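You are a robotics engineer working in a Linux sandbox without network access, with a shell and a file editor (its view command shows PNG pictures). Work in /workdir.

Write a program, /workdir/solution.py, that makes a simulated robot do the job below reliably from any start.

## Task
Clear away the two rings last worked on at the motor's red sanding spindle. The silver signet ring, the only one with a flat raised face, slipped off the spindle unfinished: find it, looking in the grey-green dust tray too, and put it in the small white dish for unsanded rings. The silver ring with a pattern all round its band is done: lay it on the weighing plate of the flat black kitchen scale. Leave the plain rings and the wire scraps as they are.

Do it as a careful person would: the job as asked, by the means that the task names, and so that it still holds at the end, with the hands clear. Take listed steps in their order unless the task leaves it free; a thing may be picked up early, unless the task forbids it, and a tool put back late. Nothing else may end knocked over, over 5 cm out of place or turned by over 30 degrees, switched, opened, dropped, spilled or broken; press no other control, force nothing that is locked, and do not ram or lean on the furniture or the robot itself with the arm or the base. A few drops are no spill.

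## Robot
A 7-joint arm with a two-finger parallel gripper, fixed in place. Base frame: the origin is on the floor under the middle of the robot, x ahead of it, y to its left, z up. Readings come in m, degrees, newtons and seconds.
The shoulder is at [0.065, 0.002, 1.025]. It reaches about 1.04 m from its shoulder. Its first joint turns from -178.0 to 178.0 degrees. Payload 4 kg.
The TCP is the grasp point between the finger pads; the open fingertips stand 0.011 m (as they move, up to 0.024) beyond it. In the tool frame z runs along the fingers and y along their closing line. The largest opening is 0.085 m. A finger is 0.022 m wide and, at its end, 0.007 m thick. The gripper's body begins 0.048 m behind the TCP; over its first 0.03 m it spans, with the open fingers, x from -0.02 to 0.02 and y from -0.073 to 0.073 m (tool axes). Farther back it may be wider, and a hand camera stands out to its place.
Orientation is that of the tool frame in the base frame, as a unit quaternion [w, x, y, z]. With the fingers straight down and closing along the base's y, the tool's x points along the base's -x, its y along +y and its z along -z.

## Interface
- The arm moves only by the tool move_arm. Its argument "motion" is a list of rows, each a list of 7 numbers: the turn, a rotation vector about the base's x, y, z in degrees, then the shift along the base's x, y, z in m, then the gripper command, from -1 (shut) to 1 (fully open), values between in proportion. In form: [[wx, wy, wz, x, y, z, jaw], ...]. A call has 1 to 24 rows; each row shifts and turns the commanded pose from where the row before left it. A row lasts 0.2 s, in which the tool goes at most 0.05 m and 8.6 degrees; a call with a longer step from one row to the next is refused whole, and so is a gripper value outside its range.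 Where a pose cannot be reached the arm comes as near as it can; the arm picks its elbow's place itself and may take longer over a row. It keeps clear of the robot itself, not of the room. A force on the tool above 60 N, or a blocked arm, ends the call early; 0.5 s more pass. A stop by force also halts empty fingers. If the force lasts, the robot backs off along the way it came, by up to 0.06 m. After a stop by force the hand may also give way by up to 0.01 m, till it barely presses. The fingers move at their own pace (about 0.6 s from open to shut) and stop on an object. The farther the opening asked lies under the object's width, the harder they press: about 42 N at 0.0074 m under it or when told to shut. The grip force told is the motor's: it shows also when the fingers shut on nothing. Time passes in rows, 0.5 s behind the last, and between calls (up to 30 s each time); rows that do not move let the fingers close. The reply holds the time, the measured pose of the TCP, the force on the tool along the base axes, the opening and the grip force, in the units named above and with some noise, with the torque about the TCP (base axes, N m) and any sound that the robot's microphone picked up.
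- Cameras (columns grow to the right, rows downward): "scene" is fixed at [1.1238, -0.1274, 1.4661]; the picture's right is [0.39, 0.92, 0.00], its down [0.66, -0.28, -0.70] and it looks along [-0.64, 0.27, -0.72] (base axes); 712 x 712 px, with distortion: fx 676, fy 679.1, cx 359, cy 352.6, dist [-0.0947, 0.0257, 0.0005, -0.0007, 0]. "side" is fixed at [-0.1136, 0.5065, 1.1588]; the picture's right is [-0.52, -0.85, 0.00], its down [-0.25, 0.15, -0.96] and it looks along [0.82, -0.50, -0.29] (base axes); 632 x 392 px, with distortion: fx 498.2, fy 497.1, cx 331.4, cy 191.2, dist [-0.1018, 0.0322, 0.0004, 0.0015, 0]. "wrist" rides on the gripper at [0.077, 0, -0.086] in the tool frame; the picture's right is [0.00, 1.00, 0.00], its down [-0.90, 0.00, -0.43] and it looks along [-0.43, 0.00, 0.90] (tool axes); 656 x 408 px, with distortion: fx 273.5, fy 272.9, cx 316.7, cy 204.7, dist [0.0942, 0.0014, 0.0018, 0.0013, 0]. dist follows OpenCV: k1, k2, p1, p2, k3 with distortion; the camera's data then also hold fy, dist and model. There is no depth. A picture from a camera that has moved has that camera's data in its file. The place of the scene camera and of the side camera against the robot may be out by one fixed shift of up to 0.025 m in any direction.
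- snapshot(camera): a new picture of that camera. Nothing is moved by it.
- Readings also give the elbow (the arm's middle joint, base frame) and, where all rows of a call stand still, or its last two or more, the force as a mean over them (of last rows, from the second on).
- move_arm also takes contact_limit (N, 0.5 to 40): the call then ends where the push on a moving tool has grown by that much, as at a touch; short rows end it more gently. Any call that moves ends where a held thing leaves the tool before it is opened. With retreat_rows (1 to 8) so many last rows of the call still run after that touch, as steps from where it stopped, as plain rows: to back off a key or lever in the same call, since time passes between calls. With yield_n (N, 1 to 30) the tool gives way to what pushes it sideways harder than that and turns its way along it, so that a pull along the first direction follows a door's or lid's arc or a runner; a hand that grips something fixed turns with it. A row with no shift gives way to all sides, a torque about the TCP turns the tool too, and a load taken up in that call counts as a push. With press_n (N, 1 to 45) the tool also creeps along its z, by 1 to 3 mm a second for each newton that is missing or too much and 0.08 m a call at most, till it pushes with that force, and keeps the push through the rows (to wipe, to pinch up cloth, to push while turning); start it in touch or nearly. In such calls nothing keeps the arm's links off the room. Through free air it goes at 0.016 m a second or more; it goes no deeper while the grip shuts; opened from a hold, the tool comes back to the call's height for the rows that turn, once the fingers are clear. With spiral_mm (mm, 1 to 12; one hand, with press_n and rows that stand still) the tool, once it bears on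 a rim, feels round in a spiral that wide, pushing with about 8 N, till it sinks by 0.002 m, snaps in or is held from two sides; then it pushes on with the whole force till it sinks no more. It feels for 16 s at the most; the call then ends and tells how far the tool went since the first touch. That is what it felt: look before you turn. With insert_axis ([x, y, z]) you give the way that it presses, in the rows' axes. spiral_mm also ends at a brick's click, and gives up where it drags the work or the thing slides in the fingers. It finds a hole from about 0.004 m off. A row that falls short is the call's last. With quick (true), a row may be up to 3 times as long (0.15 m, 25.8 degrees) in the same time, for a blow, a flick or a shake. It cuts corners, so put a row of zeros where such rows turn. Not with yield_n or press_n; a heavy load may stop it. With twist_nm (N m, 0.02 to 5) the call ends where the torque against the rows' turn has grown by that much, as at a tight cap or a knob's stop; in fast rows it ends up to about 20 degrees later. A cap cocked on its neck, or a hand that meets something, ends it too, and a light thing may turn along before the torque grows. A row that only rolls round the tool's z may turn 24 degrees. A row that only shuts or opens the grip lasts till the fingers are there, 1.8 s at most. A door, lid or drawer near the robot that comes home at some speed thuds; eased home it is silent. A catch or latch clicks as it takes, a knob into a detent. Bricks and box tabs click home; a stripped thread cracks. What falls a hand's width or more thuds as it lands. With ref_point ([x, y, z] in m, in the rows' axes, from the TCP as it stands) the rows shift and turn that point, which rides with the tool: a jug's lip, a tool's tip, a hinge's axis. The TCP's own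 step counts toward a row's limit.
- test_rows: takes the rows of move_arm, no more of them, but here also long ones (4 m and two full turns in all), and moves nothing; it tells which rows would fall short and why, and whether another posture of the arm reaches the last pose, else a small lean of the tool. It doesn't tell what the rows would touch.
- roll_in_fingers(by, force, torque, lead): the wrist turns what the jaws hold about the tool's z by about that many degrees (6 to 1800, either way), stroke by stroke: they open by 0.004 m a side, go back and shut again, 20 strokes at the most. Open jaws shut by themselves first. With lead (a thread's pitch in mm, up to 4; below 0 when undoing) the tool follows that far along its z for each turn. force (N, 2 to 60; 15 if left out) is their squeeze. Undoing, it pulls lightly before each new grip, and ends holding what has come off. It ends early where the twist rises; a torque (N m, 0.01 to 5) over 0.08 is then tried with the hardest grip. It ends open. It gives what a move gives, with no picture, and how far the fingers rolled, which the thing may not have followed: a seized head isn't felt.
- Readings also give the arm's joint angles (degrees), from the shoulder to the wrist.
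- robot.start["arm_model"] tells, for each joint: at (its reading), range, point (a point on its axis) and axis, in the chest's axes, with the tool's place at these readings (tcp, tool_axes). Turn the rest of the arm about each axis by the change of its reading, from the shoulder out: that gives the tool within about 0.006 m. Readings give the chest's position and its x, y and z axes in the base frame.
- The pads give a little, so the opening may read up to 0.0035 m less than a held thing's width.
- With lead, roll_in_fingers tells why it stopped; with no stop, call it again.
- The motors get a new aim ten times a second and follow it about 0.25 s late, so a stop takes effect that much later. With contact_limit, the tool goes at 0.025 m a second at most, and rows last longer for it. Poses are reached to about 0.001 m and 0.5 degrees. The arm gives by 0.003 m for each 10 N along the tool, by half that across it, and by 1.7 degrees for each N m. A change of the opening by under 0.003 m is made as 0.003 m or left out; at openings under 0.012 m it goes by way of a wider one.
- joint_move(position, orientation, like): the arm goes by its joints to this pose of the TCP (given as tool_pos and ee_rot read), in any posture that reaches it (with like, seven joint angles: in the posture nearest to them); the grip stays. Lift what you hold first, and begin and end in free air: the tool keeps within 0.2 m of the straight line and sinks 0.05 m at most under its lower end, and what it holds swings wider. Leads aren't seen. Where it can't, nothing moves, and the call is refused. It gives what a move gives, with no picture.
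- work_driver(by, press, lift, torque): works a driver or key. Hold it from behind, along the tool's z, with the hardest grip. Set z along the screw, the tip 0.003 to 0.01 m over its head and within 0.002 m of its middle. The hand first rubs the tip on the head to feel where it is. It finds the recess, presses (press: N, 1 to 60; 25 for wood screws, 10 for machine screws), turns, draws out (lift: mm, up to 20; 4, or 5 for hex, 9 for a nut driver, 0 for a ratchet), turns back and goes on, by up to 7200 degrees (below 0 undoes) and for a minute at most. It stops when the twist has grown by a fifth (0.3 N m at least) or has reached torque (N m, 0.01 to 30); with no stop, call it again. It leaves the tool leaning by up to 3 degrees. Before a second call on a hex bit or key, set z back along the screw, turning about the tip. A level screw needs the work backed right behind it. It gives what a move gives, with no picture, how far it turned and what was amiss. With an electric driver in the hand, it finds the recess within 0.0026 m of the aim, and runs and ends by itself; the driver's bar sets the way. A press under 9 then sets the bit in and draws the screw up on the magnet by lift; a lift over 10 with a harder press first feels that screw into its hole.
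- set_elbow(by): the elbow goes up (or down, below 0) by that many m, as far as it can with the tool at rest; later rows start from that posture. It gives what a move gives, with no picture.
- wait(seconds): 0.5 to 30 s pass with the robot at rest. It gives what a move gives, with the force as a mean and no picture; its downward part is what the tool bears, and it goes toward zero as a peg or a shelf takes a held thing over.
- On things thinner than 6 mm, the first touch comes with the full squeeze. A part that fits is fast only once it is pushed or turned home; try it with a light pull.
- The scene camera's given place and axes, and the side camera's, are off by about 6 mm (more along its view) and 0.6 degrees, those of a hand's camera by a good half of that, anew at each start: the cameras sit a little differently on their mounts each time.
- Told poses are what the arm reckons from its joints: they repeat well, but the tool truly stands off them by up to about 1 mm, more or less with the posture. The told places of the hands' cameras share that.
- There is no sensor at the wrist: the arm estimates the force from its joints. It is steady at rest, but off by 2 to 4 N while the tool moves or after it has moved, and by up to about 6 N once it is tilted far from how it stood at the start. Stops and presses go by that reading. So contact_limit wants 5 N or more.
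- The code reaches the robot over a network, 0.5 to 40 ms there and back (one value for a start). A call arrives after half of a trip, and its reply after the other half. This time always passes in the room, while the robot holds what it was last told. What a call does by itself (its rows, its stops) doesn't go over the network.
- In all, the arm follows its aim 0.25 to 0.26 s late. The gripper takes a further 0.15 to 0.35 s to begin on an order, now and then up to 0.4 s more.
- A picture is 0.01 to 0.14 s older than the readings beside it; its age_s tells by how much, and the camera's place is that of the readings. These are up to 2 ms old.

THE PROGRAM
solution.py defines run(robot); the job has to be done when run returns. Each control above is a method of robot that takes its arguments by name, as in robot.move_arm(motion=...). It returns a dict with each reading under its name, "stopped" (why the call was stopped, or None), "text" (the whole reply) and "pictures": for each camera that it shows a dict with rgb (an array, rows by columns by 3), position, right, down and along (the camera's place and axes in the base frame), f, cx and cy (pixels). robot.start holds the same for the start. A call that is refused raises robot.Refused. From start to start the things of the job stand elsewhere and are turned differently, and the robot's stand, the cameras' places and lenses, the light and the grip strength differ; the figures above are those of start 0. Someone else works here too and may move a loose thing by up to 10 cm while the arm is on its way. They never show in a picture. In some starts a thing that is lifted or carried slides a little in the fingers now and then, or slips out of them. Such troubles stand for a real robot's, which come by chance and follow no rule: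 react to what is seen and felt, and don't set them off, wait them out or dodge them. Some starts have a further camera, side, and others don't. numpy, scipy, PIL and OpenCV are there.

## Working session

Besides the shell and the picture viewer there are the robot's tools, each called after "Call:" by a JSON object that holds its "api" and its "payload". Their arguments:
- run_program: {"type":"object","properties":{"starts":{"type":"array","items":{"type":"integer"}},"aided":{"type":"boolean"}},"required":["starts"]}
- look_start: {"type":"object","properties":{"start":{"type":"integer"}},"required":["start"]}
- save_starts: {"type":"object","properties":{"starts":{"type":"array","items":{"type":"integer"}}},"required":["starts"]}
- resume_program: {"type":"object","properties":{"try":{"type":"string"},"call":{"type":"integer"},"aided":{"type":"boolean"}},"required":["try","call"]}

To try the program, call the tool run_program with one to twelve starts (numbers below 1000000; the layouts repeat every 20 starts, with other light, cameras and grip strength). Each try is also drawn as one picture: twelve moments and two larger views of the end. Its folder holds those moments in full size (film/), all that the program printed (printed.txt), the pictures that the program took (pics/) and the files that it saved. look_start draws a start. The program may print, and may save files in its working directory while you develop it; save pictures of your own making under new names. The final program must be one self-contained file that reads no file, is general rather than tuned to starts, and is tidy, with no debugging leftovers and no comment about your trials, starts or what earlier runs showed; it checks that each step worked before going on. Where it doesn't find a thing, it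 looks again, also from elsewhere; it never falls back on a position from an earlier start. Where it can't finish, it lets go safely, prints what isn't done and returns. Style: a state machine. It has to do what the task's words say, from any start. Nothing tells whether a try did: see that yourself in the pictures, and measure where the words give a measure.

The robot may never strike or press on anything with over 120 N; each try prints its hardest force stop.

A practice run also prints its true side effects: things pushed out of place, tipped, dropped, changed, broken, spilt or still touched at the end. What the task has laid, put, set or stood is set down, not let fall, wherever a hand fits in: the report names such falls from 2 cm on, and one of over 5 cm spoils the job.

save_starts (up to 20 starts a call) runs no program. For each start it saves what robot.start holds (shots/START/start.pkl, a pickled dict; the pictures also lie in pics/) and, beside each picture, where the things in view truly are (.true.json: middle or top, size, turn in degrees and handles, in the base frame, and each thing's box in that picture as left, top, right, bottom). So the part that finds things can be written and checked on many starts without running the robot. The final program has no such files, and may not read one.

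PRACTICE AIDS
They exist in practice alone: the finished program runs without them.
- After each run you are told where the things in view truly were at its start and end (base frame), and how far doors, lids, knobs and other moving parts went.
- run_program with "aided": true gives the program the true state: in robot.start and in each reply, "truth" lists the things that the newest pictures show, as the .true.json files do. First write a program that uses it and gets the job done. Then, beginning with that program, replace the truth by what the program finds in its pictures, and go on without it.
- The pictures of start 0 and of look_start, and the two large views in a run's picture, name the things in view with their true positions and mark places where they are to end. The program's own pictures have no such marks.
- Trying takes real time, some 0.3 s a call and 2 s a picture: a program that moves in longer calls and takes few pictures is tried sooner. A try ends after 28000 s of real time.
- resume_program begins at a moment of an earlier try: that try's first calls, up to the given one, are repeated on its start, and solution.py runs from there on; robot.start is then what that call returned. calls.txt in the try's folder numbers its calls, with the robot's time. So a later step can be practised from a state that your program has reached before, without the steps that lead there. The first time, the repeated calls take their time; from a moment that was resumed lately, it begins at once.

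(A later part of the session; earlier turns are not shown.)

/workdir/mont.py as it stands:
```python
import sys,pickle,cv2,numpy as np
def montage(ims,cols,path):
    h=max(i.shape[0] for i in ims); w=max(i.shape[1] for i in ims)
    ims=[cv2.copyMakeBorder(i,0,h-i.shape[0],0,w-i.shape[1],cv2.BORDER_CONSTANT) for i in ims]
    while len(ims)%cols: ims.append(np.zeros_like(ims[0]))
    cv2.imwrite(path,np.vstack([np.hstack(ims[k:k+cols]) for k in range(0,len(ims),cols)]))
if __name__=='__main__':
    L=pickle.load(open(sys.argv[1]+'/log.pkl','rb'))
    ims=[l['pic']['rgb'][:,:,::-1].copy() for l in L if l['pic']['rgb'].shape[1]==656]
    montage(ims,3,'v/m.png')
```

```bash
cd /workdir && cat src/d_rings.py src/e_arm.py
```

```text
# ---------------------------------------------------------------- rings

USUAL_BAND = 0.012


@dataclass(eq=False)
class Ring:
    """A ring, given by the bright circle of one edge; the axis points out of the band at that end."""
    rim: np.ndarray
    axis: np.ndarray
    radius: float
    band: float = USUAL_BAND
    lies_flat: bool = False
    pattern: float = 0.0
    score: float = 0.0

    @property
    def bore(self):
        """The direction of the band's wall; a signet's edge slopes against it."""
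        return UP if self.lies_flat else self.axis

    @property
    def middle(self):
        return self.rim - self.band / 2 * self.bore

    def foot(self, bore):
        """How far the ring reaches down from its middle when its wall has this direction."""
        return self.band / 2 * abs(bore[2]) + self.radius * norm(bore[:2])

    def overlaps(self, other):
        return norm(self.middle - other.middle) < (0.018 if self.lies_flat and other.lies_flat else 0.0105)

    def other_end(self):
        return replace(self, rim=self.rim - self.band * self.axis, axis=-self.axis)

    def circle(self, count=48):
        return self.rim + self.radius * spokes(self.axis, count)

    def obstacles(self):
        return balls([self.circle(24) - depth * self.bore for depth in (0.001, self.band / 2, self.band)], 0.0015)


def bright_edges(view, target, lines_only=False):
    """Bright lines as broad as a ring's edge near the target, and the bright side of each step from dark to light."""
    scale = view.pixels_per_metre(target)
    fine, coarse = (cv2.GaussianBlur(view.log_grey, (0, 0), max(least, size * scale))
                    for least, size in ((0.7, 0.0005), (1.7, 0.0014)))
    if lines_only:
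        steps = cv2.medianBlur(view.grey, 2 * max(3, round(0.003 * scale)) + 1)
        coarse = np.maximum(coarse, np.log(steps.astype(np.float32) + 12) - 0.02)
    return np.tanh((fine - coarse) / 0.08)


def ring_axes(tilts):
    """Directions about 13 degrees apart, at these tilts from upright."""
    return [np.cos(tilt) * UP + np.sin(tilt) * spoke for tilt in np.radians(tilts)
            for spoke in spokes(UP, max(1, round(25 * np.sin(tilt))))]


def fit_ring(views, images, guess):
    """Moves a circle to where it lies best on the bright lines of all views."""
    sideways = spokes(guess.axis, 4)[:2]

    def nudged(by):
        return replace(guess, rim=guess.rim + 0.001 * by[:3], axis=unit(guess.axis + by[3:5] @ sideways / 11),
                       radius=np.clip(guess.radius + 0.001 * by[5], 0.009, 0.0123))

    ring = nudged(polish(lambda by: merged(views, images, nudged(by).circle(), len(views)).mean(), 6, 0.6)[0])
    return replace(ring, score=ring_score(views, ring), pattern=wall_pattern(views, ring))


def rim_strength(view, ring):
    """How clearly a view shows the ring's edge, bright round a darker hole."""
    pixels = view.project(ring.circle())
    outward = (np.roll(pixels, -1, axis=0) - np.roll(pixels, 1, axis=0))[:, ::-1] * [1, -1]
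    outward *= np.sign(np.sum(outward * (pixels - pixels.mean(axis=0)))) / (norm(outward)[:, None] + 1e-9)
    outward *= max(2.0, 0.0019 * view.pixels_per_metre(ring.rim))
    lines = np.array([pixels - outward, pixels, pixels + outward], np.float32)
    seen = cv2.remap(view.unhidden, lines, None, cv2.INTER_NEAREST).min(axis=0) > 0
    if seen.mean() < 0.6:
        return 0.0
    inside, rim, outside = cv2.remap(view.smooth, lines, None, cv2.INTER_LINEAR)[:, seen]
    contrast = np.minimum(rim - inside, rim - outside + 0.3 * (rim - inside))
    return np.tanh(contrast / 0.1).mean() * ramp(unit(view.place - ring.rim) @ ring.axis, 0.15, 0.45)


def ring_score(views, ring):
    """The mean strength in the clearer views; a ring on edge shows each end to some of them only."""
    strengths = [max(rim_strength(view, ring), rim_strength(view, ring.other_end())) for view in views]
    return np.mean(np.sort(strengths)[-max(2, len(views) - 1):])


def wall_pattern(views, ring):
    """How much light and dark alternate round the outside of the band."""
    contrasts = []
    for view in views:
        sight = unit(view.place - ring.rim)
        facing = sight - (sight @ ring.axis) * ring.axis
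        if norm(facing) < 0.35:
            continue
        angles = np.radians(np.linspace(-50, 50, 41))[:, None]
        outward = np.cos(angles) * unit(facing) + np.sin(angles) * np.cross(ring.axis, unit(facing))
        depths = np.linspace(0.0025, 0.0065, 5)[:, None, None]
        wall, seen = view.sample(view.log_grey, ring.rim + (ring.radius + 0.0006) * outward - depths * ring.axis)
        if seen.all():
            contrasts.append(np.abs(wall - ndimage.gaussian_filter1d(wall, 3, axis=1, mode="nearest")).mean())
    return np.median(contrasts) if contrasts else 0.0


def circle_guesses(grid, evidence, tilts, layers, most):
    """Slides circles of these tilts through some millimetre layers over a grid; gives the best places."""
    edge = 12
    size = len(grid) - 2 * edge
    shapes = list(itertools.product(ring_axes(tilts), (0.0099, 0.0112)))
    best, found = np.zeros((size, size), np.int16), np.zeros((size, size, 2), int)
    for index, (axis, radius) in enumerate(shapes):
        offsets = np.round(1000 * radius * spokes(axis, 32)).astype(int)
        low, high = max(layers[0], offsets[:, 2].max() + 1), layers[1]
        sums = np.zeros((high - low, size, size), np.int16)
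        for x, y, z in offsets + [edge, edge, 0]:
            sums += evidence[low + z:high + z, x:x + size, y:y + size]
        better = sums.max(axis=0) > best
        best[better] = sums[:, better].max(axis=0)
        found[better] = np.c_[np.full(better.sum(), index), low + sums[:, better].argmax(axis=0)]
    peaks = np.argwhere((best == ndimage.maximum_filter(best, 9)) & (best > 32 * 15))
    return [Ring(grid[x + edge, y + edge] + 0.001 * found[x, y, 1] * UP, *shapes[found[x, y, 0]])
            for x, y in sorted(peaks, key=lambda peak: -best[tuple(peak)])[:most]]


def find_rings(views, centre, half, floor_at, expected=()):
    """The rings in a square of the bench; those that rest on the floor or are expected need less proof."""
    grid = level_grid(centre, half + 0.012, 0.001, centre[2] - 0.001)
    edges, lines = ([bright_edges(view, centre, lines_only) for view in views] for lines_only in (False, True))
    on_edges, on_lines = (merged_layers(views, images, grid, 0.001 * np.arange(49), len(views))
                          for images in (edges, lines))
    guesses = (circle_guesses(grid, on_edges, (0, 13), (7, 20), 12)
               + circle_guesses(grid, on_lines, (0, 13), (7, 20), 10)
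               + circle_guesses(grid, on_lines, (0, 13), (20, 36), 5)
               + circle_guesses(grid, on_lines, (26, 39, 52, 65, 78, 90), (7, 34), 14))
    fits = [(fit_ring(views, edges, guess), 0.08 * (guess in expected)) for guess in [*guesses, *expected]]
    rings = []
    for ring, allowance in sorted(fits, key=lambda fit: -fit[0].score):
        floor = floor_at(ring.rim)
        ring.lies_flat = tilt_of(ring.axis) < 22 and 0.006 < ring.rim[2] - floor < 0.0165
        ring.band = ring.rim[2] - floor if ring.lies_flat else USUAL_BAND
        needed = 0.35 if abs(ring.middle[2] - ring.foot(ring.bore) - floor) < 0.003 else 0.55
        if ring.score + allowance > needed and not any(map(ring.overlaps, rings)):
            rings.append(ring)
    return rings


def shift_of(view, ring):
    """How far a ring lies from its noted place in one view; None if it is not there."""
    if ring.axis @ (view.place - ring.rim) < 0:
        ring = ring.other_end()
    image = bright_edges(view, ring.rim)
    by, top = polish(lambda x: merged([view], [image], ring.circle() + 0.001 * np.r_[x, 0], 1).mean(), 2, 0.8)
    shift = 0.001 * np.r_[by, 0]
    return shift if top + rim_strength(view, replace(ring, rim=ring.rim + shift)) > 0.65 else None


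def signet_doubt(ring, close):
    """How unlike the signet a ring is: that is large and smooth, and widens toward its face, so its edge slopes."""
    lacks_slope = 10.5 - tilt_of(ring.axis)
    doubts = [((0.01135 if close else 0.01115) - ring.radius) / 0.00013, close * (ring.pattern - 0.03) / 0.012]
    if ring.lies_flat:
        doubts += [abs(ring.band - 0.0115) / 0.0009, lacks_slope / 1.3]
    else:
        doubts += [2.0, (0.7 - ring.score) / 0.1, lacks_slope / 3]
    return norm(np.maximum(doubts, 0))


def patterned_doubt(ring, close):
    """How unlike the patterned ring a ring is: that is large, evenly wide, and light and dark all round."""
    doubts = [(0.0113 - ring.radius) / 0.00013, close * (0.075 - ring.pattern) / (0.025 if ring.lies_flat else 0.015)]
    if ring.lies_flat:
        doubts += [abs(ring.band - 0.0133) / 0.0008, (tilt_of(ring.axis) - 4) / 2]
    else:
        doubts += [2.0, (0.7 - ring.score) / 0.1]
    return norm(np.maximum(doubts, 0))


# ---------------------------------------------------------------- the arm

class Trouble(Exception):
    """A step did not go as planned."""


class Arm:
    """Moves the tool and keeps its last readings."""
    TCP_TO_WRIST = 0.31
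    WRIST_REACH = (0.27, 0.715)
    YAW_RANGE = 140

    def __init__(self, robot):
        self.robot = robot
        self.reading = robot.start
        self.chest = np.array(robot.start["chest position"])
        self.opening = robot.start["grip_width"]
        self.pose = self.measured_pose()

    @property
    def width(self):
        return self.reading["grip_width"]

    @property
    def tool_axes(self):
        return Rotation.from_quat(np.roll(self.reading["ee_rot"], -1)).as_matrix()

    def measured_pose(self):
        at, axes = np.array(self.reading["tool_pos"]), self.tool_axes
        lean = Rotation.align_vectors([axes[:, 2]], [-UP])[0].as_rotvec(degrees=True)
        yaw = bearing(turn(-lean) @ axes[:, 0])
        return Pose(at, bearing(at) + wrap(yaw - bearing(at)), lean)

    def reaches(self, pose):
        wrist = pose.backed(self.TCP_TO_WRIST).at - self.chest
        stretch = norm(wrist - 0.06 * heading(bearing(wrist)))
        return (self.WRIST_REACH[0] < stretch < self.WRIST_REACH[1]
                and abs(pose.yaw - bearing(pose.at)) <= self.YAW_RANGE)

    def swing_to(self, pose):
        """Goes by the joints into the working posture, with the elbow up."""
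        quaternion = np.roll(Rotation.from_matrix(pose.axes).as_quat(), 1)
        self.reading = self.robot.joint_move(position=pose.at.tolist(), orientation=quaternion.tolist(),
                                             like=[float(bearing(pose.at)), 20, 0, 85, 0, 70, 0])
        self.pose = self.measured_pose()
        if self.reading["stopped"]:
            raise Trouble(self.reading["stopped"])

    def try_move(self, waypoints, pace=0.045, **options):
        """Goes through the waypoints in straight lines; tells whether it got to the last one."""
        poses = [self.pose]
        for waypoint in waypoints:
            poses += poses[-1].steps_to(waypoint, pace, 8.0)
        poses.append(poses[-1])
        jaw = float(np.clip(2 * self.opening / FULLY_OPEN - 1, -1, 1))
        rows = [Rotation.from_matrix(b.axes @ a.axes.T).as_rotvec(degrees=True).tolist()
                + (b.at - a.at).tolist() + [jaw] for a, b in zip(poses, poses[1:])]
        for first in range(0, len(rows), 24):
            self.reading = self.robot.move_arm(motion=rows[first:first + 24], **options)
            self.pose = self.measured_pose()
            if (self.reading["stopped"] or any("out of reach" in key for key in self.reading)
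                    or norm(poses[min(first + 24, len(rows))].at - self.pose.at) > 0.008):
                return False
        return True

    def move(self, waypoints, **options):
        if not self.try_move(waypoints, **options):
            raise Trouble(self.reading["stopped"] or "the arm fell short")

    def grip(self, opening):
        self.opening = opening
        self.move([self.pose, self.pose])
```

```bash
cd /workdir && cat src/f_plan.py
```

```text
# ---------------------------------------------------------------- the bench, and ways over it

@dataclass(frozen=True)
class Look:
    """A way to look at a square of the bench from several sides."""
    half: float
    height: float
    slant: float
    pitch: float
    sides: tuple


WIDE = Look(0.12, 0.25, 18, 0, (-120, -40, 40, 120))
ASLANT = Look(0.11, 0.21, 34, -5, (-135, -80, -25, 30, 85, 135))
CLOSE = Look(0.07, 0.15, 38, -10, (-100, -35, 30, 95))


class Bench:
    """What is known of the bench and the things on it."""

    def __init__(self, level):
        self.level = level
        self.white = self.spindle = None
        self.boxes = {}
        self.rings = []

    def under(self, point):
        return np.array([point[0], point[1], self.level])

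    def floor(self, point):
        return self.level + max([box.kind.floor for box in self.boxes.values() if box.covers(point)], default=0)

    def obstacles(self, but=None):
        things = [self.spindle, *self.boxes.values(), *self.rings]
        return np.vstack([np.zeros((0, 4))] + [thing.obstacles() for thing in things if thing and thing is not but])

    def note_boxes(self, views, kinds, centre, half):
        """Looks for these kinds of thing in a square; gives those that it found."""
        found = [box for box in (find_box(views, self.white, kind, self.under(centre), half) for kind in kinds)
                 if box.score > 0.33]
        for box in found:
            known = self.boxes.get(box.kind, box)
            if box.score >= 0.8 * known.score or apart(box.outline(0)[0][:, None], known.outline(0)[0]).min(1).max() > 0.01:
                self.boxes[box.kind] = box
        return [box.kind for box in found]

    def note_rings(self, views, centre, half):
        """Renews what is known of the rings in a square; gives them."""
        within = [ring for ring in self.rings if np.abs(ring.rim - centre)[:2].max() < half]
        found = find_rings(views, self.under(centre), half, self.floor, within)
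        self.rings = found + [ring for ring in self.rings if ring not in within and not any(map(ring.overlaps, found))]
        return found


class Planner:
    """Chooses poses and paths that keep the hand off what is on the bench."""
    MARGIN = 0.012
    HEADROOM = 0.033

    def __init__(self, arm, camera, bench):
        self.arm, self.camera, self.bench = arm, camera, bench
        self.failed = []

    def is_free(self, pose, opening, obstacles, holding):
        return (underside(pose, opening, holding) > self.bench.level + self.HEADROOM
                and clearance(pose, opening, obstacles, holding) > self.MARGIN)

    def way_out(self, pose, opening, holding):
        """The nearest pose in free air straight behind this one."""
        obstacles = self.bench.obstacles()
        line = [pose.backed(back) for back in np.arange(0.0, 0.25, 0.005)]
        return next((out for out in line if self.is_free(out, opening, obstacles, holding)), line[-1])

    def path(self, goal, openings, holding):
        """Waypoints to the goal: the lowest arch over all that stands under the straight line."""
        obstacles = self.bench.obstacles()
        line = [self.arm.pose] + self.arm.pose.steps_to(goal, 0.012, 6)
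        for index, pose in enumerate(line):
            while not all(self.is_free(pose, opening, obstacles, holding) for opening in openings):
                pose = line[index] = pose.shifted(0.004 * UP)
        heights, corners = np.array([pose.at[2] for pose in line]), [0]
        while corners[-1] < len(line) - 1:
            ahead = heights[corners[-1]:]
            slopes = (ahead[1:] - ahead[0]) / np.arange(1, len(ahead))
            corners.append(corners[-1] + 1 + np.flatnonzero(slopes > slopes.max() - 1e-6)[-1])
        return [line[index] for index in corners]

    def viewpoints(self, target, look, offset, opening):
        """For each side of a look, the nearest pose that is in reach, in free air and has the target in sight."""
        obstacles = self.bench.obstacles()
        tall = obstacles[obstacles[:, 2] > target[2] + 0.022]
        changes = sorted(itertools.product((0, -15, 15, -30, 30), (0, 0.02, 0.04, 0.07, 0.1), (0, 10, 20, 30)),
                         key=lambda change: abs(change[0]) / 15 + change[1] / 0.02 + change[2] / 10)
        poses = []
        for side in look.sides:
            usable = []
            for swerve, rise, lean in changes:
                yaw, outward = bearing(target) + side + offset + swerve, lean * heading(bearing(target) - 90)
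                eye = turn(outward) @ (UP + np.tan(np.radians(look.slant)) * heading(yaw)) * (look.height + rise)
                pose = Pose(target + eye, yaw, look.pitch * heading(yaw - 90) + outward)
                pose = pose.shifted(-pose.axes @ self.camera.mount)
                if self.arm.reaches(pose) and self.is_free(pose, opening, obstacles, False):
                    usable.append(pose)
                    if look is not CLOSE or sight_gap(target, target + eye, tall) > 0.008:
                        usable = [pose]
                        break
            poses += usable[:1]
        return sorted(poses, key=lambda pose: pose.yaw, reverse=bool(self.arm.pose.yaw > bearing(self.arm.pose.at)))

    def stances(self, point):
        """Yaws and pitches of the hand at a point, with the fingers closing along a level line."""
        for swerve, pitch in itertools.product(range(-135, 136, 5), range(-40, 41, 10)):
            yield Pose.pitched(point, bearing(point) + swerve, pitch)

    def penalty(self, pose):
        """The cost of a leaning or wound-up wrist, and of a pose like one that has failed."""
        repeats = sum(norm(pose.at - old.at) < 0.025 and abs(wrap(2 * (pose.yaw - old.yaw))) < 60 for old in self.failed)
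        return 0.05 * norm(pose.lean) + 0.005 * abs(pose.yaw - bearing(pose.at)) + 6 * repeats

    def best_of(self, options, obstacles, holding):
        """Of some (cost, pose, opening), the one that is cheapest once each millimetre of missing room is added."""
        best, least = None, np.inf
        for cost, pose, opening in sorted(options, key=lambda option: option[0]):
            if cost >= least:
                break
            if self.arm.reaches(pose) and self.arm.reaches(pose.backed(0.06)):
                gap = 1000 * clearance(pose, opening, obstacles, holding)
                cost += max(0, 8 - gap) + 3 * max(0, 2.5 - gap)
                if gap > -1 and cost < least:
                    best, least = (pose, opening), cost
        if best is None:
            raise Trouble("there is no room for the hand")
        return best

    def grasp(self, ring):
        """A pose and an opening to take a ring by its outside, across its diameter."""
        obstacles = self.bench.obstacles(but=ring)
        floor = max(self.bench.floor(ring.middle), ring.middle[2] - ring.foot(ring.bore))
        wall = ring.middle + np.linspace(-0.5, 0.5, 21)[:, None] * ring.band * ring.bore
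        options = []
        for stance in self.stances(ring.middle):
            across, closing, along = stance.axes.T
            if abs(closing @ ring.bore) > 0.12:
                continue
            askew = np.degrees(np.arccos(min(1.0, abs(along @ ring.bore))))
            for slide in (0, -0.005, 0.005):
                pose = stance.shifted(slide * across - (fingertip(0) - 0.007) * along)
                pose = pose.backed(max(0, floor + 0.003 - underside(pose, 0)) / -along[2])
                x, _, z = ((wall - pose.at) @ stance.axes).T
                pinched = np.mean((np.abs(x) < 0.0095) & (z < fingertip(0)))
                cost = self.penalty(pose) + 300 * abs(slide) + 8 * max(0, 0.7 - pinched) + 0.3 * max(0, askew - 25)
                if pinched > 0.35:
                    options += [(cost, pose, 0.036), (cost + 1.2, pose, 0.032)]
        return self.best_of(options, obstacles[apart(obstacles[:, :3], ring.middle) < 0.35], False)

    def landing(self, held, box):
        """The pose at which a held ring (given in the tool frame) comes down flat on a free spot of a box."""
        obstacles = self.bench.obstacles()
        obstacles = obstacles[apart(obstacles[:, :3], box.middle) < 0.35]
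        spots = level_grid(box.bed_middle, 0.036, 0.006, self.bench.level + box.kind.floor).reshape(-1, 3)
        room = np.minimum(apart(spots[:, None], obstacles[:, :3]).min(axis=1), 0.032)
        options = []
        for index in np.argsort(0.15 * apart(spots, box.bed_middle) - room)[:4]:
            for stance in self.stances(spots[index]):
                bore = stance.axes @ held.bore
                pose = stance.shifted(held.foot(bore) * UP - stance.axes @ held.middle)
                pose = pose.shifted(max(0, spots[index, 2] - underside(pose, 0)) * UP)
                cost = (self.penalty(pose) + 0.3 * tilt_of(bore) + 0.005 * abs(pose.yaw - self.arm.pose.yaw)
                        + 30 * apart(spots[index], box.bed_middle))
                options.append((cost, pose, 0.034))
        return self.best_of(options, obstacles, True)[0]
```

```bash
cd /workdir && cat src/g_job.py
```

```text
# ---------------------------------------------------------------- the job

class State(Enum):
    READY = auto()
    SURVEY = auto()
    TAKE_STOCK = auto()
    NEXT_RING = auto()
    CHECK_GOAL = auto()
    SEARCH = auto()
    EXAMINE = auto()
    GRASP = auto()
    CARRY = auto()
    FIND_GOAL = auto()
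    SET_DOWN = auto()
    RECOVER = auto()
    GIVE_UP = auto()
    LEAVE = auto()
    END = auto()


@dataclass
class Errand:
    """One ring that has to go to one place."""
    name: str
    doubt: Callable
    goal: Kind
    done: bool = False
    handled: bool = False
    fell: bool = False
    given_up: bool = False
    troubles: int = 0
    laid_at: np.ndarray = None
    squares: list = None
    other_rings: list = field(default_factory=list)


# Rounds of pictures over the work area: x, y, height above the chest, yaw, pitch.
SURVEYS = (((0.56, -0.12, 0.08, -10, 10), (0.56, 0.08, 0.03, -80, 15), (0.64, 0.10, 0.07, 0, 25),
            (0.48, 0.22, 0.05, -20, 5), (0.52, 0.22, 0.03, 80, 20), (0.56, 0.36, 0.06, 0, 20),
            (0.44, 0.44, 0.07, 10, 15)),
           ((0.30, 0.55, 0.10, 60, 20), (0.58, 0.40, 0.08, 35, 35), (0.70, 0.05, 0.08, 5, 35),
            (0.58, -0.35, 0.08, -30, 30), (0.35, -0.45, 0.10, -50, 20), (0.42, -0.10, 0.10, -70, 5),
            (0.42, 0.15, 0.10, 70, 5)))
MOST_TROUBLES = 10
MOST_STEPS = 300
SURE, LIKELY = 3.0, 4.5


class Job:
    """The state machine; each state is a method that gives the next state."""

    def __init__(self, robot):
        self.robot = robot
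        self.arm = Arm(robot)
        self.camera = Camera(self.arm)
        self.bench = Bench(self.arm.chest[2] - 0.3)
        self.planner = Planner(self.arm, self.camera, self.bench)
        signet = Errand("signet ring", signet_doubt, WHITE_DISH)
        patterned = Errand("patterned ring", patterned_doubt, SCALE)
        self.errands = (signet, patterned)
        self.agenda = [signet, patterned, signet]  # the first goal is checked once more at the end
        self.errand = None
        self.target = self.held = self.taken_from = self.landing = None
        self.check_at_hover = True

    def run(self):
        state = State.READY
        for step in range(MOST_STEPS):
            try:
                state = getattr(self, state.name.lower())()
            except (Trouble, self.robot.Refused) as trouble:
                print(f"{state.name.lower()}: {trouble}")
                state = self.after_trouble(state)
            if state is State.END:
                break
            if step == MOST_STEPS - 10:
                self.agenda, state = [], State.GIVE_UP
        for errand in self.errands:
            print(f"{'done' if errand.done else 'NOT done'}: the {errand.name} to the {errand.goal.name}")

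    def after_trouble(self, state):
        if state is State.LEAVE:
            return State.END
        if state is State.GIVE_UP:
            return State.NEXT_RING
        if self.errand is None:
            return State.LEAVE
        self.errand.troubles += 1
        return State.RECOVER if self.errand.troubles < MOST_TROUBLES else State.GIVE_UP

    # ------------------------------------------------------------ shared moves

    @property
    def holding(self):
        return self.held is not None and self.arm.width > 0.006

    def travel(self, goal, opening=None):
        """Goes to a pose in free air; an empty hand takes the opening once it has room for that."""
        opening = self.arm.opening if opening is None else opening
        widths = {self.arm.width} if self.holding else {self.arm.opening, opening}
        path = self.planner.path(goal, widths, self.holding)
        if opening != self.arm.opening:
            self.arm.move(path[:1])
            self.arm.grip(opening)
        self.arm.move(path, pace=0.03 if self.holding else 0.045)

    def draw_back(self):
        self.arm.move([self.planner.way_out(self.arm.pose, self.arm.width, self.holding)], pace=0.015)

    def pictures_from(self, poses):
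        views = []
        for pose in poses:
            self.travel(pose, None if self.holding else FULLY_OPEN)
            views.append(self.camera.shoot())
        return views

    def look(self, point, look):
        """Looks at a square from several sides; gives the rings in it and the kinds of thing that it found."""
        opening = self.arm.width if self.holding else FULLY_OPEN
        target = self.bench.under(point)
        target[2] = self.bench.floor(point) + 0.008
        offset = (0, 22, -22)[sum(errand.troubles for errand in self.errands) % 3]  # after a trouble, look from elsewhere
        views = self.pictures_from(self.planner.viewpoints(target, look, offset, opening))
        if len(views) < 2:
            return [], []
        if len(self.camera.views) < 20:
            self.bench.level = self.camera.calibrate(views, self.bench.level)
            self.bench.spindle = fit_spindle(self.camera.views, self.bench.white, self.bench.spindle)
        near = [kind for kind, box in self.bench.boxes.items() if apart(box.middle, point) < 0.2]
        kinds = self.bench.note_boxes(views, near, point, 0.2)
        return self.bench.note_rings(views, point, look.half), kinds

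    def search_plan(self, centre):
        """The squares to search, from a centre outward; each round of them is then repeated at a slant."""
        centre = self.bench.under(centre)
        spots = [centre + 0.17 * np.array([i, j, 0]) for i in range(-2, 3) for j in range(-2, 3)]
        motor = self.bench.spindle.obstacles()
        spots = sorted((spot for spot in spots if 0.3 < apart(spot, self.arm.chest) < 0.95
                        and apart(motor[motor[:, 3] > 0.03, :3], spot).min() > 0.04), key=lambda spot: apart(spot, centre))
        return [(spot, look) for group in (spots[:1], spots[1:9], spots[9:]) for look in (WIDE, ASLANT) for spot in group]

    def candidates(self, rings, close, limit):
        """The rings that may be the wanted one, the likeliest first."""
        rings = [ring for ring in rings if self.errand.doubt(ring, close) < limit
                 and all(norm(ring.middle - other) > 0.004 for other in self.errand.other_rings)]
        return sorted(rings, key=lambda ring: self.errand.doubt(ring, close))

    def lower_until_touch(self, pose):
        """Feels down to a little beyond a pose; gives how far above it the touch came, or None."""
        if (self.arm.try_move([pose.backed(0.008)], contact_limit=6)
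                and self.arm.try_move([pose.backed(-0.013)], pace=0.002, contact_limit=6)):
            return None
        if not self.holding:
            raise Trouble("the ring slipped out")
        return self.arm.pose.at[2] - pose.at[2] if self.arm.reading["stopped"] else None

    def let_go(self):
        ring = Ring(self.arm.pose.at + self.arm.pose.axes @ self.held.middle + self.held.band / 2 * UP, UP,
                    self.held.radius, self.held.band, lies_flat=True)
        self.held = None
        self.arm.grip(max(self.arm.width, 0.024) + 0.01)
        self.draw_back()
        return ring

    # ------------------------------------------------------------ states

    def ready(self):
        self.arm.opening = FULLY_OPEN
        self.arm.move([self.arm.pose.shifted(max(0, self.arm.chest[2] + 0.09 - self.arm.pose.at[2]) * UP)])
        self.arm.swing_to(self.survey_poses(SURVEYS[0])[0])
        return State.SURVEY

    def survey_poses(self, entries):
        return [Pose.pitched([x, y, self.arm.chest[2] + z], yaw, pitch) for x, y, z, yaw, pitch in entries]

    def survey(self):
        """Finds the bench, the spindle, the tray, the dishes and the scale from high up."""
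        bench, views, missing = self.bench, [], KINDS
        for entries, half in zip(SURVEYS, (0.45, 0.7)):
            poses = self.survey_poses(entries)
            views += self.pictures_from(poses)
            centre = np.mean([pose.at for pose in poses], axis=0) + 0.08 * heading(0)
            if bench.spindle is None:
                try:
                    bench.level, bench.white = self.camera.calibrate(views[-len(poses):], bench.level), white_of(views)
                except Trouble as trouble:
                    print(f"survey: {trouble}")
                    continue
                spindle = find_spindle(views, bench.white, bench.under(centre), half)
                bench.spindle = spindle if spindle.score > 0.35 else None
            found = bench.note_boxes(views, missing, centre, half)
            missing = [kind for kind in missing if kind not in found]
            if bench.spindle and set(missing) <= {BLUE_DISH}:
                break
        if bench.spindle is None or TRAY not in bench.boxes:
            raise Trouble("the spindle or its tray was not found")
        return State.CHECK_GOAL if self.errand else State.TAKE_STOCK

    def take_stock(self):
        """Notes the rings round the spindle's tip and in the dust tray; each search starts from one of these."""
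        spindle = self.bench.spindle
        for errand, centre in zip(self.errands, (self.bench.boxes[TRAY].middle, spindle.tip - 0.05 * spindle.axis)):
            errand.squares = self.search_plan(centre)
            self.look(centre, WIDE)
        return State.NEXT_RING

    def next_ring(self):
        self.agenda = [errand for errand in self.agenda if not errand.given_up]
        if not self.agenda:
            return State.LEAVE
        self.errand = self.agenda.pop(0)
        self.planner.failed = []
        return State.CHECK_GOAL

    def check_goal(self):
        """Looks at the goal: for a free spot before the ring is fetched, and for the ring afterwards."""
        errand = self.errand
        if errand.goal not in self.bench.boxes:
            raise Trouble(f"the {errand.goal.name} was not found")
        centre = self.bench.boxes[errand.goal].bed_middle
        rings, kinds = self.look(centre, CLOSE)
        if errand.goal not in kinds:
            del self.bench.boxes[errand.goal]
            return State.CHECK_GOAL
        box = self.bench.boxes[errand.goal]
        if apart(box.bed_middle, centre) > 0.02:
            return State.CHECK_GOAL
        if errand.handled:
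            laid = [ring for ring in self.candidates(rings, True, 2 * SURE)
                    if errand.laid_at is not None and apart(ring.middle, errand.laid_at) < 0.012]
            errand.done = any(ring.lies_flat and box.beds(ring.middle)
                              for ring in laid + self.candidates(rings, True, SURE))
            if errand.done:
                return State.NEXT_RING
            errand.squares = self.search_plan(centre if errand.laid_at is None else errand.laid_at)
            errand.laid_at = None
            raise Trouble(f"the {errand.name} does not lie flat at its goal")
        return State.SEARCH

    def search(self):
        """Picks a known ring that is worth a close look, or else searches the next square."""
        suspects = self.candidates(self.bench.rings, False, LIKELY)
        squares = self.errand.squares
        if suspects and (self.errand.doubt(suspects[0], False) < SURE or not squares or squares[0][1] is ASLANT):
            self.target = suspects[0]
            return State.EXAMINE
        if not squares:
            print(f"search: the {self.errand.name} was not found")
            return State.GIVE_UP
        self.look(*squares.pop(0))
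        return State.SEARCH

    def examine(self):
        """Looks closely at the suspect and its neighbours, to be sure which ring it is."""
        errand, centre = self.errand, self.target.middle
        rings, _ = self.look(centre, CLOSE)
        matches = self.candidates(rings, True, LIKELY if errand.handled else SURE)
        if not matches:
            errand.other_rings += [centre] + [ring.middle for ring in rings if apart(ring.middle, centre) < 0.01]
            if all(apart(ring.middle, centre) > 0.01 for ring in rings):
                errand.squares = self.search_plan(centre)
            return State.SEARCH
        self.target = matches[0]
        moved = apart(self.target.middle, centre)
        self.check_at_hover |= moved > 0.003
        if moved > 0.025:
            return State.EXAMINE
        box = self.bench.boxes.get(errand.goal)
        if errand.handled and not errand.fell and box and self.target.lies_flat and box.beds(self.target.middle):
            errand.laid_at = self.target.middle
            return State.CHECK_GOAL
        return State.GRASP

    def grasp(self):
        arm, ring = self.arm, self.target
        self.errand.fell = False
        pose, opening = self.planner.grasp(ring)
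        hover = pose.backed(0.04)
        self.planner.failed.append(pose)
        self.travel(self.planner.way_out(hover, opening, False), opening)
        arm.move([hover], contact_limit=8)
        if self.check_at_hover:
            shift = shift_of(self.camera.shoot(), ring)
            if shift is None or norm(shift) > 0.003:
                self.planner.failed.pop()
                self.check_at_hover = False
                raise Trouble(f"the {self.errand.name} does not show where it was")
            pose, ring = pose.shifted(shift / 2), replace(ring, rim=ring.rim + shift / 2)
        self.check_at_hover = True
        if not arm.try_move([pose.backed(0.015), pose], pace=0.004, contact_limit=8):
            if norm(arm.pose.at - pose.at) > 0.003:
                raise Trouble("the fingers met something on the way down")
            arm.move([arm.pose.backed(0.002)])
        arm.grip(0.0)
        if not 0.018 < arm.width < 0.029:
            arm.grip(opening)
            raise Trouble("the fingers did not close on the ring")
        self.planner.failed.pop()
        self.bench.rings.remove(self.target)
        self.errand.other_rings = [other.middle for other in self.bench.rings]
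        self.errand.handled, self.errand.laid_at, self.taken_from = True, None, arm.pose
        bore = unit(ring.bore @ arm.pose.axes * [1, 0, 1])
        middle = (ring.middle - arm.pose.at) @ arm.pose.axes * [1, 0, 1]
        self.held = Ring(middle + ring.band / 2 * bore, bore, ring.radius, ring.band)
        self.draw_back()
        return State.CARRY

    def carry(self):
        """Takes the ring, low over the bench, to just above its goal, and makes sure that the goal is still there."""
        box = self.bench.boxes[self.errand.goal]
        self.landing = self.planner.landing(self.held, box)
        self.planner.failed.append(self.landing)
        self.travel(self.planner.way_out(self.landing.backed(0.03), 0.034, True))
        self.planner.failed.pop()
        if not self.holding:
            raise Trouble("the ring slipped out")
        seen = fit_box([self.camera.shoot()], self.bench.white, box, least_seen=0.25)
        if self.check_at_hover and (seen.score < 0.25 or apart(seen.middle, box.middle) > 0.008):
            self.check_at_hover = False
            raise Trouble(f"the {box.kind.name} does not show where it was")
        self.check_at_hover = True
        return State.SET_DOWN

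    def find_goal(self):
        """With the ring in the hand, finds the goal anew, and what lies in it."""
        goal = self.errand.goal
        for look in (CLOSE, CLOSE, WIDE, CLOSE):
            centre = self.bench.boxes[goal].bed_middle
            if goal in self.look(centre, look)[1] and apart(self.bench.boxes[goal].bed_middle, centre) < 0.02:
                return State.CARRY
        raise Trouble(f"the {goal.name} was not found")

    def set_down(self):
        early = self.lower_until_touch(self.landing)
        if early is None or early > 0.007 + 0.002 * len(self.planner.failed):
            self.planner.failed.append(self.landing)
            raise Trouble(f"the floor of the {self.errand.goal.name} was not felt where it should be")
        ring = self.let_go()
        self.errand.laid_at = ring.middle
        self.bench.rings.append(ring)
        return State.CHECK_GOAL

    def recover(self):
        """Gets the hand into free air and takes the errand up where it stands."""
        stop = self.arm.pose
        self.draw_back()
        if self.holding:
            return State.FIND_GOAL
        if self.held is not None:
            place, self.held = stop.at + stop.axes @ self.held.middle, None
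            self.errand.fell = place[2] - self.bench.floor(place) > 0.045
            self.errand.squares = [(place, CLOSE), *self.search_plan(place)]
        if self.errand.goal not in self.bench.boxes:
            return State.SURVEY
        return State.SEARCH

    def give_up(self):
        """Ends an errand that cannot be done; a ring in the hand goes back to where it was taken."""
        self.errand.given_up = True
        self.draw_back()
        if self.holding:
            self.travel(self.planner.way_out(self.taken_from, 0.034, True))
            self.lower_until_touch(self.taken_from)
            self.bench.rings.append(self.let_go())
        self.held = None
        return State.NEXT_RING

    def leave(self):
        """Leaves the hand empty and well above the bench."""
        if self.holding:
            self.arm.try_move([self.arm.pose.shifted((self.bench.level + 0.015 - self.arm.pose.at[2]) * UP)],
                              contact_limit=6)
            self.let_go()
        self.travel(self.survey_poses(SURVEYS[0])[3], FULLY_OPEN)
        return State.END


def run(robot):
    Job(robot).run()
```

```bash
cd /workdir && cat src/z_dev.py src/z_inject.py dv.py t_crop.py brief.py; ls runs/015_start106001 runs/015_start106001/pics | head -40; cat runs/015_start106001/printed.txt | head -40
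```

```text
import pickle, time as _t
_LOG=[]; _J=[None]; _TAG=['']
def _note(*a):
    with open('notes.txt','a') as f: print(*a,file=f)
def _r(r): return 'sc%.2f %s r%.2f b%.1f t%.0f p%.0f %s sd%.1f pd%.1f'%(r.score,np.round(r.middle,4),r.radius*1e3,r.band*1e3,tilt_of(r.axis),r.pattern*1e3,'flat' if r.lies_flat else 'STEEP',signet_doubt(r,True),patterned_doubt(r,True))
def _wrap(cls,name,after=None,before=None):
    f=getattr(cls,name) if cls else globals()[name]
    def g(*a,**k):
        if before: before(*a,**k)
        o=f(*a,**k)
        if after: after(o,*a,**k)
        return o
    setattr(cls,name,g) if cls else globals().__setitem__(name,g)
for _s in State:
    if _s is not State.END:
        def _b(self,_n=_s.name):
            _TAG[0]='%s%d'%(_n,len(_LOG)); _note('==',_n,self.errand and self.errand.name,'t',self.arm.reading['time_s'],'cpu %.0f'%_t.process_time(),'pic',len(_LOG))
        _wrap(Job,_s.name.lower(),before=_b)
_wrap(Bench,'note_rings',lambda o,s,v,c,h:[_note('  rings at',np.round(c,3),h,len(v),'level %.4f'%s.level)]+[_note('    ',_r(r)) for r in o])
_wrap(None,'find_box',lambda o,*a:_note('  box',o.kind.name,'%.2f'%o.score,np.round(o.middle,3),round(o.yaw)))
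_wrap(None,'fit_box',lambda o,*a,**k:k and _note('  hoverbox %.2f'%o.score,np.round(o.middle,3)))
_wrap(None,'shift_of',lambda o,*a:_note('  shift',o if o is None else np.round(o*1e3,1)))
_wrap(Planner,'best_of',lambda o,s,op,ob,h:_note('  plan',np.round(o[0].at,4),'yaw %.0f pitch %.0f'%(o[0].yaw,o[0].lean@heading(o[0].yaw-90)),o[1],'gap %.1f'%(1e3*clearance(o[0],o[1],ob,h))))
_wrap(Arm,'try_move',lambda o,s,w,**k:(not o or k.get('contact_limit') or s.opening==0) and _note('  move',o,k,s.reading['tool_pos'],s.reading['stopped'],'w',s.width,s.reading['contact_force'],s.reading['joint angles'] if not o else ''))
_wrap(Job,'lower_until_touch',lambda o,*a:_note('  early',o))
class _Robot:
    def __init__(s,r): s._r=r
    def __getattr__(s,n): return getattr(s._r,n)
    def snapshot(s,**k):
        r=s._r.snapshot(**k); _LOG.append(dict(tag=_TAG[0],pic=r['pictures']['wrist'],truth=r.get('truth'),state={k:v for k,v in _J[0].arm.reading.items() if k not in('pictures','truth')})); return r
def run(robot):
    _J[0]=j=Job(_Robot(robot))
    try: j.run()
    finally:
        pickle.dump(_LOG,open('log.pkl','wb')); np.save('cal.npy',np.r_[j.camera.error,j.bench.level,j.camera.mount])

import os, re, copy
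_SC=int(re.findall(r'start(\d+)',os.getcwd())[-1])//1000%100
_note('scenario',_SC,os.getcwd())
_SLIP={0:('s',0.0),1:('s',0.45),2:('s',1.0),3:('p',0.0),4:('p',0.5),5:('p',0.8),12:('s',0.25),13:('p',0.2),14:('s',0.85),15:('p',0.65)}
_MOVE={6:('s',(-0.05,0.03)),7:('p',(-0.04,-0.09)),10:('s',(0.135,0.0)),11:('p',(0.03,0.09)),16:('s',(0.055,-0.025)),17:('p',(-0.06,0.03)),19:('s',(0.01,0.0)),20:('p',(0.09,-0.05)),21:('s',(0.12,-0.2))}
_BELIEF={8:('s',(-0.06,0.06)),9:('p',(0.03,0.08)),18:('s',(0.015,0.01))}
_used=[]
_carry,_grasp=Job.carry,Job.grasp
def _due(j,table):
    if _SC in table and table[_SC][0]==j.errand.name[0] and not _used:
        _used.append(1); return table[_SC][1]
def carry(j):
    f=_due(j,_SLIP)
    if f is not None:
        goal=j.planner.way_out(j.planner.landing(j.held,j.bench.boxes[j.errand.goal]).backed(0.03),0.034,True)
        line=[j.arm.pose]
        for w in j.planner.path(goal,{j.arm.width},True): line+=line[-1].steps_to(w,0.01,3)
        k=int(f*(len(line)-1))
        j.arm.move(line[2:k:3]+[line[k]]); j.arm.opening=0.04
        j.arm.try_move([line[min(k+3,len(line)-1)]],pace=0.015); j.arm.opening=0.0; j.arm.try_move([j.arm.pose]*3)
        _note('  INJECT slip at',np.round(line[k].at,3)); raise Trouble('injected slip')
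    d=_due(j,_BELIEF)
    if d is not None:
        box=j.bench.boxes[j.errand.goal]; d=np.r_[d,0]
        for r in j.bench.rings:
            if box.covers(r.rim): r.rim=r.rim+d
        box.middle=box.middle+d; _note('  INJECT belief')
    return _carry(j)
def grasp(j):
    d=_due(j,_MOVE)
    if d is not None:
        back,rings,others=j.arm.pose,list(j.bench.rings),list(j.errand.other_rings)
        st=j.planner.stances
        if _SC>=19: j.planner.stances=lambda p:[Pose.pitched(p,bearing(p)-(30 if _SC!=20 else 80),-35)]; j.target.bore_=1; bo=j.planner.best_of; j.planner.best_of=lambda o,*a:o[0][1:]
        _grasp(j)
        if _SC>=19: j.planner.stances=lambda p:[Pose.pitched(p,bearing(p)-30,42)]
        spot=j.target.middle+np.r_[d,0]
        fake=Box(Kind('x',.01,.01,0,j.bench.floor(spot)-j.bench.level,0,None,()),j.bench.under(spot),0)
        land=j.planner.landing(j.held,fake); j.travel(j.planner.way_out(land.backed(0.03),0.034,True)); j.lower_until_touch(land); r=j.let_go()
        _note('  INJECT moved to',np.round(r.middle,3)); j.travel(back,FULLY_OPEN); j.planner.stances=st; j.planner.__dict__.pop('best_of',0)
        j.bench.rings,j.errand.other_rings,j.errand.handled=rings,others,False
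    return _grasp(j)
Job.carry,Job.grasp=carry,grasp
import pickle,glob,sys,time,types,os
import numpy as np,cv2
from mont import montage
SRC=[f for f in sorted(glob.glob('/workdir/src/[a-y]_*.py'))]
S=types.ModuleType('S'); sys.modules['S']=S
exec(compile(''.join(open(f).read() for f in SRC),'S','exec'),S.__dict__)
from scipy.spatial.transform import Rotation as Rot
RUNS=sorted(glob.glob('/workdir/runs/00[78]_*'))
def tool(st): return Rot.from_quat(np.roll(st['ee_rot'],-1)).as_matrix()
def load(path,cal=True):
    L=pickle.load(open(path+'/log.pkl','rb'))
    cam=S.Camera.__new__(S.Camera); l=L[0]
    cam.mount=tool(l['state']).T@(l['pic']['position']-l['state']['tool_pos']); cam.error=np.zeros(6); level=0.76
    if cal and os.path.exists(path+'/cal.npy'):
        x=np.load(path+'/cal.npy'); cam.error=x[:6]; level=x[6]
        if len(x)>7: cam.mount=x[7:]
    V=[]
    for l in L:
        v=S.View(l['pic'],l['state']['tool_pos'],tool(l['state']),l['state']['grip_width'],cam.mount); v.correct(cam.error); v.tag=l['tag']; v.truth=l['truth']; V.append(v)
    cam.views=V
    T={}
    for l in L:
        for t in l['truth'] or []:
            t['c']=np.array(t.get('centre',t.get('top'))); T[t['name'],tuple(np.round(t['c']/0.008)) if 'plain' in t['name'] or 'wire' in t['name'] else 0]=t
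    return cam,V,level,list(T.values())
def get(T,w): return [t for t in T if w in t['name']][0]
def get_exact(T,w): return [t for t in T if w==t['name']][0]
from dv import *
def crops(vs,c,half=0.055,size=300,rings=()):
    out=[]
    for v in vs:
        p=v.project(np.array(c)[None])[0]; r=int(half*v.pixels_per_metre(np.array(c)))
        M=np.array([[size/(2*r),0,size/2-p[0]*size/(2*r)],[0,size/(2*r),size/2-p[1]*size/(2*r)]])
        im=cv2.warpAffine(v.rgb[:,:,::-1],M,(size,size),flags=cv2.INTER_CUBIC)
        for g in rings:
            for q in v.project(g.circle(16)): cv2.circle(im,tuple(np.round(M@np.r_[q,1]).astype(int).tolist()),1,(0,0,255),-1)
        out.append(im)
    return out
if __name__=='__main__':
    ims=[]
    for a in sys.argv[1:]:
        run,tag,w=a.split(':')
        cam,V,level,T=load(glob.glob('runs/*'+run)[-1]); vs=[v for v in V if v.tag==tag]
        c=[t['centre'] for v in vs for t in v.truth if w in t['name'] and 'centre' in t][-1]
        ims+=crops(vs,c,0.04)
    montage(ims,4,'v/m.png')
import sys,glob
for p in sorted(glob.glob('runs/%s*'%sys.argv[1])):
    N=open(p+'/notes.txt').read().splitlines()
    print(p[5:],' '.join(l.split()[1][:3] if l.startswith('==') else '<'+l.strip()+'>' for l in N if l.startswith(('==','  INJ'))))
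runs/015_start106001:
cal.npy
calls.txt
film
film.png
log.pkl
notes.txt
pics
printed.txt
solution.py

runs/015_start106001/pics:
000_scene.json
000_scene.png
000_side.json
000_side.png
000_wrist.json
000_wrist.png
005_wrist.json
005_wrist.png
007_wrist.json
007_wrist.png
010_wrist.json
010_wrist.png
012_wrist.json
012_wrist.png
015_wrist.json
015_wrist.png
017_wrist.json
017_wrist.png
019_wrist.json
019_wrist.png
022_wrist.json
022_wrist.png
024_wrist.json
024_wrist.png
027_wrist.json
027_wrist.png
029_wrist.json
029_wrist.png
grasp: the signet ring does not show where it was
grasp: stopped in row 4: the held thing left the tool; the commanded pose is now the measured one
search: the arm fell short
search: the arm fell short
search: the arm fell short
search: the signet ring was not found
NOT done: the signet ring to the white dish
done: the patterned ring to the kitchen scale
```

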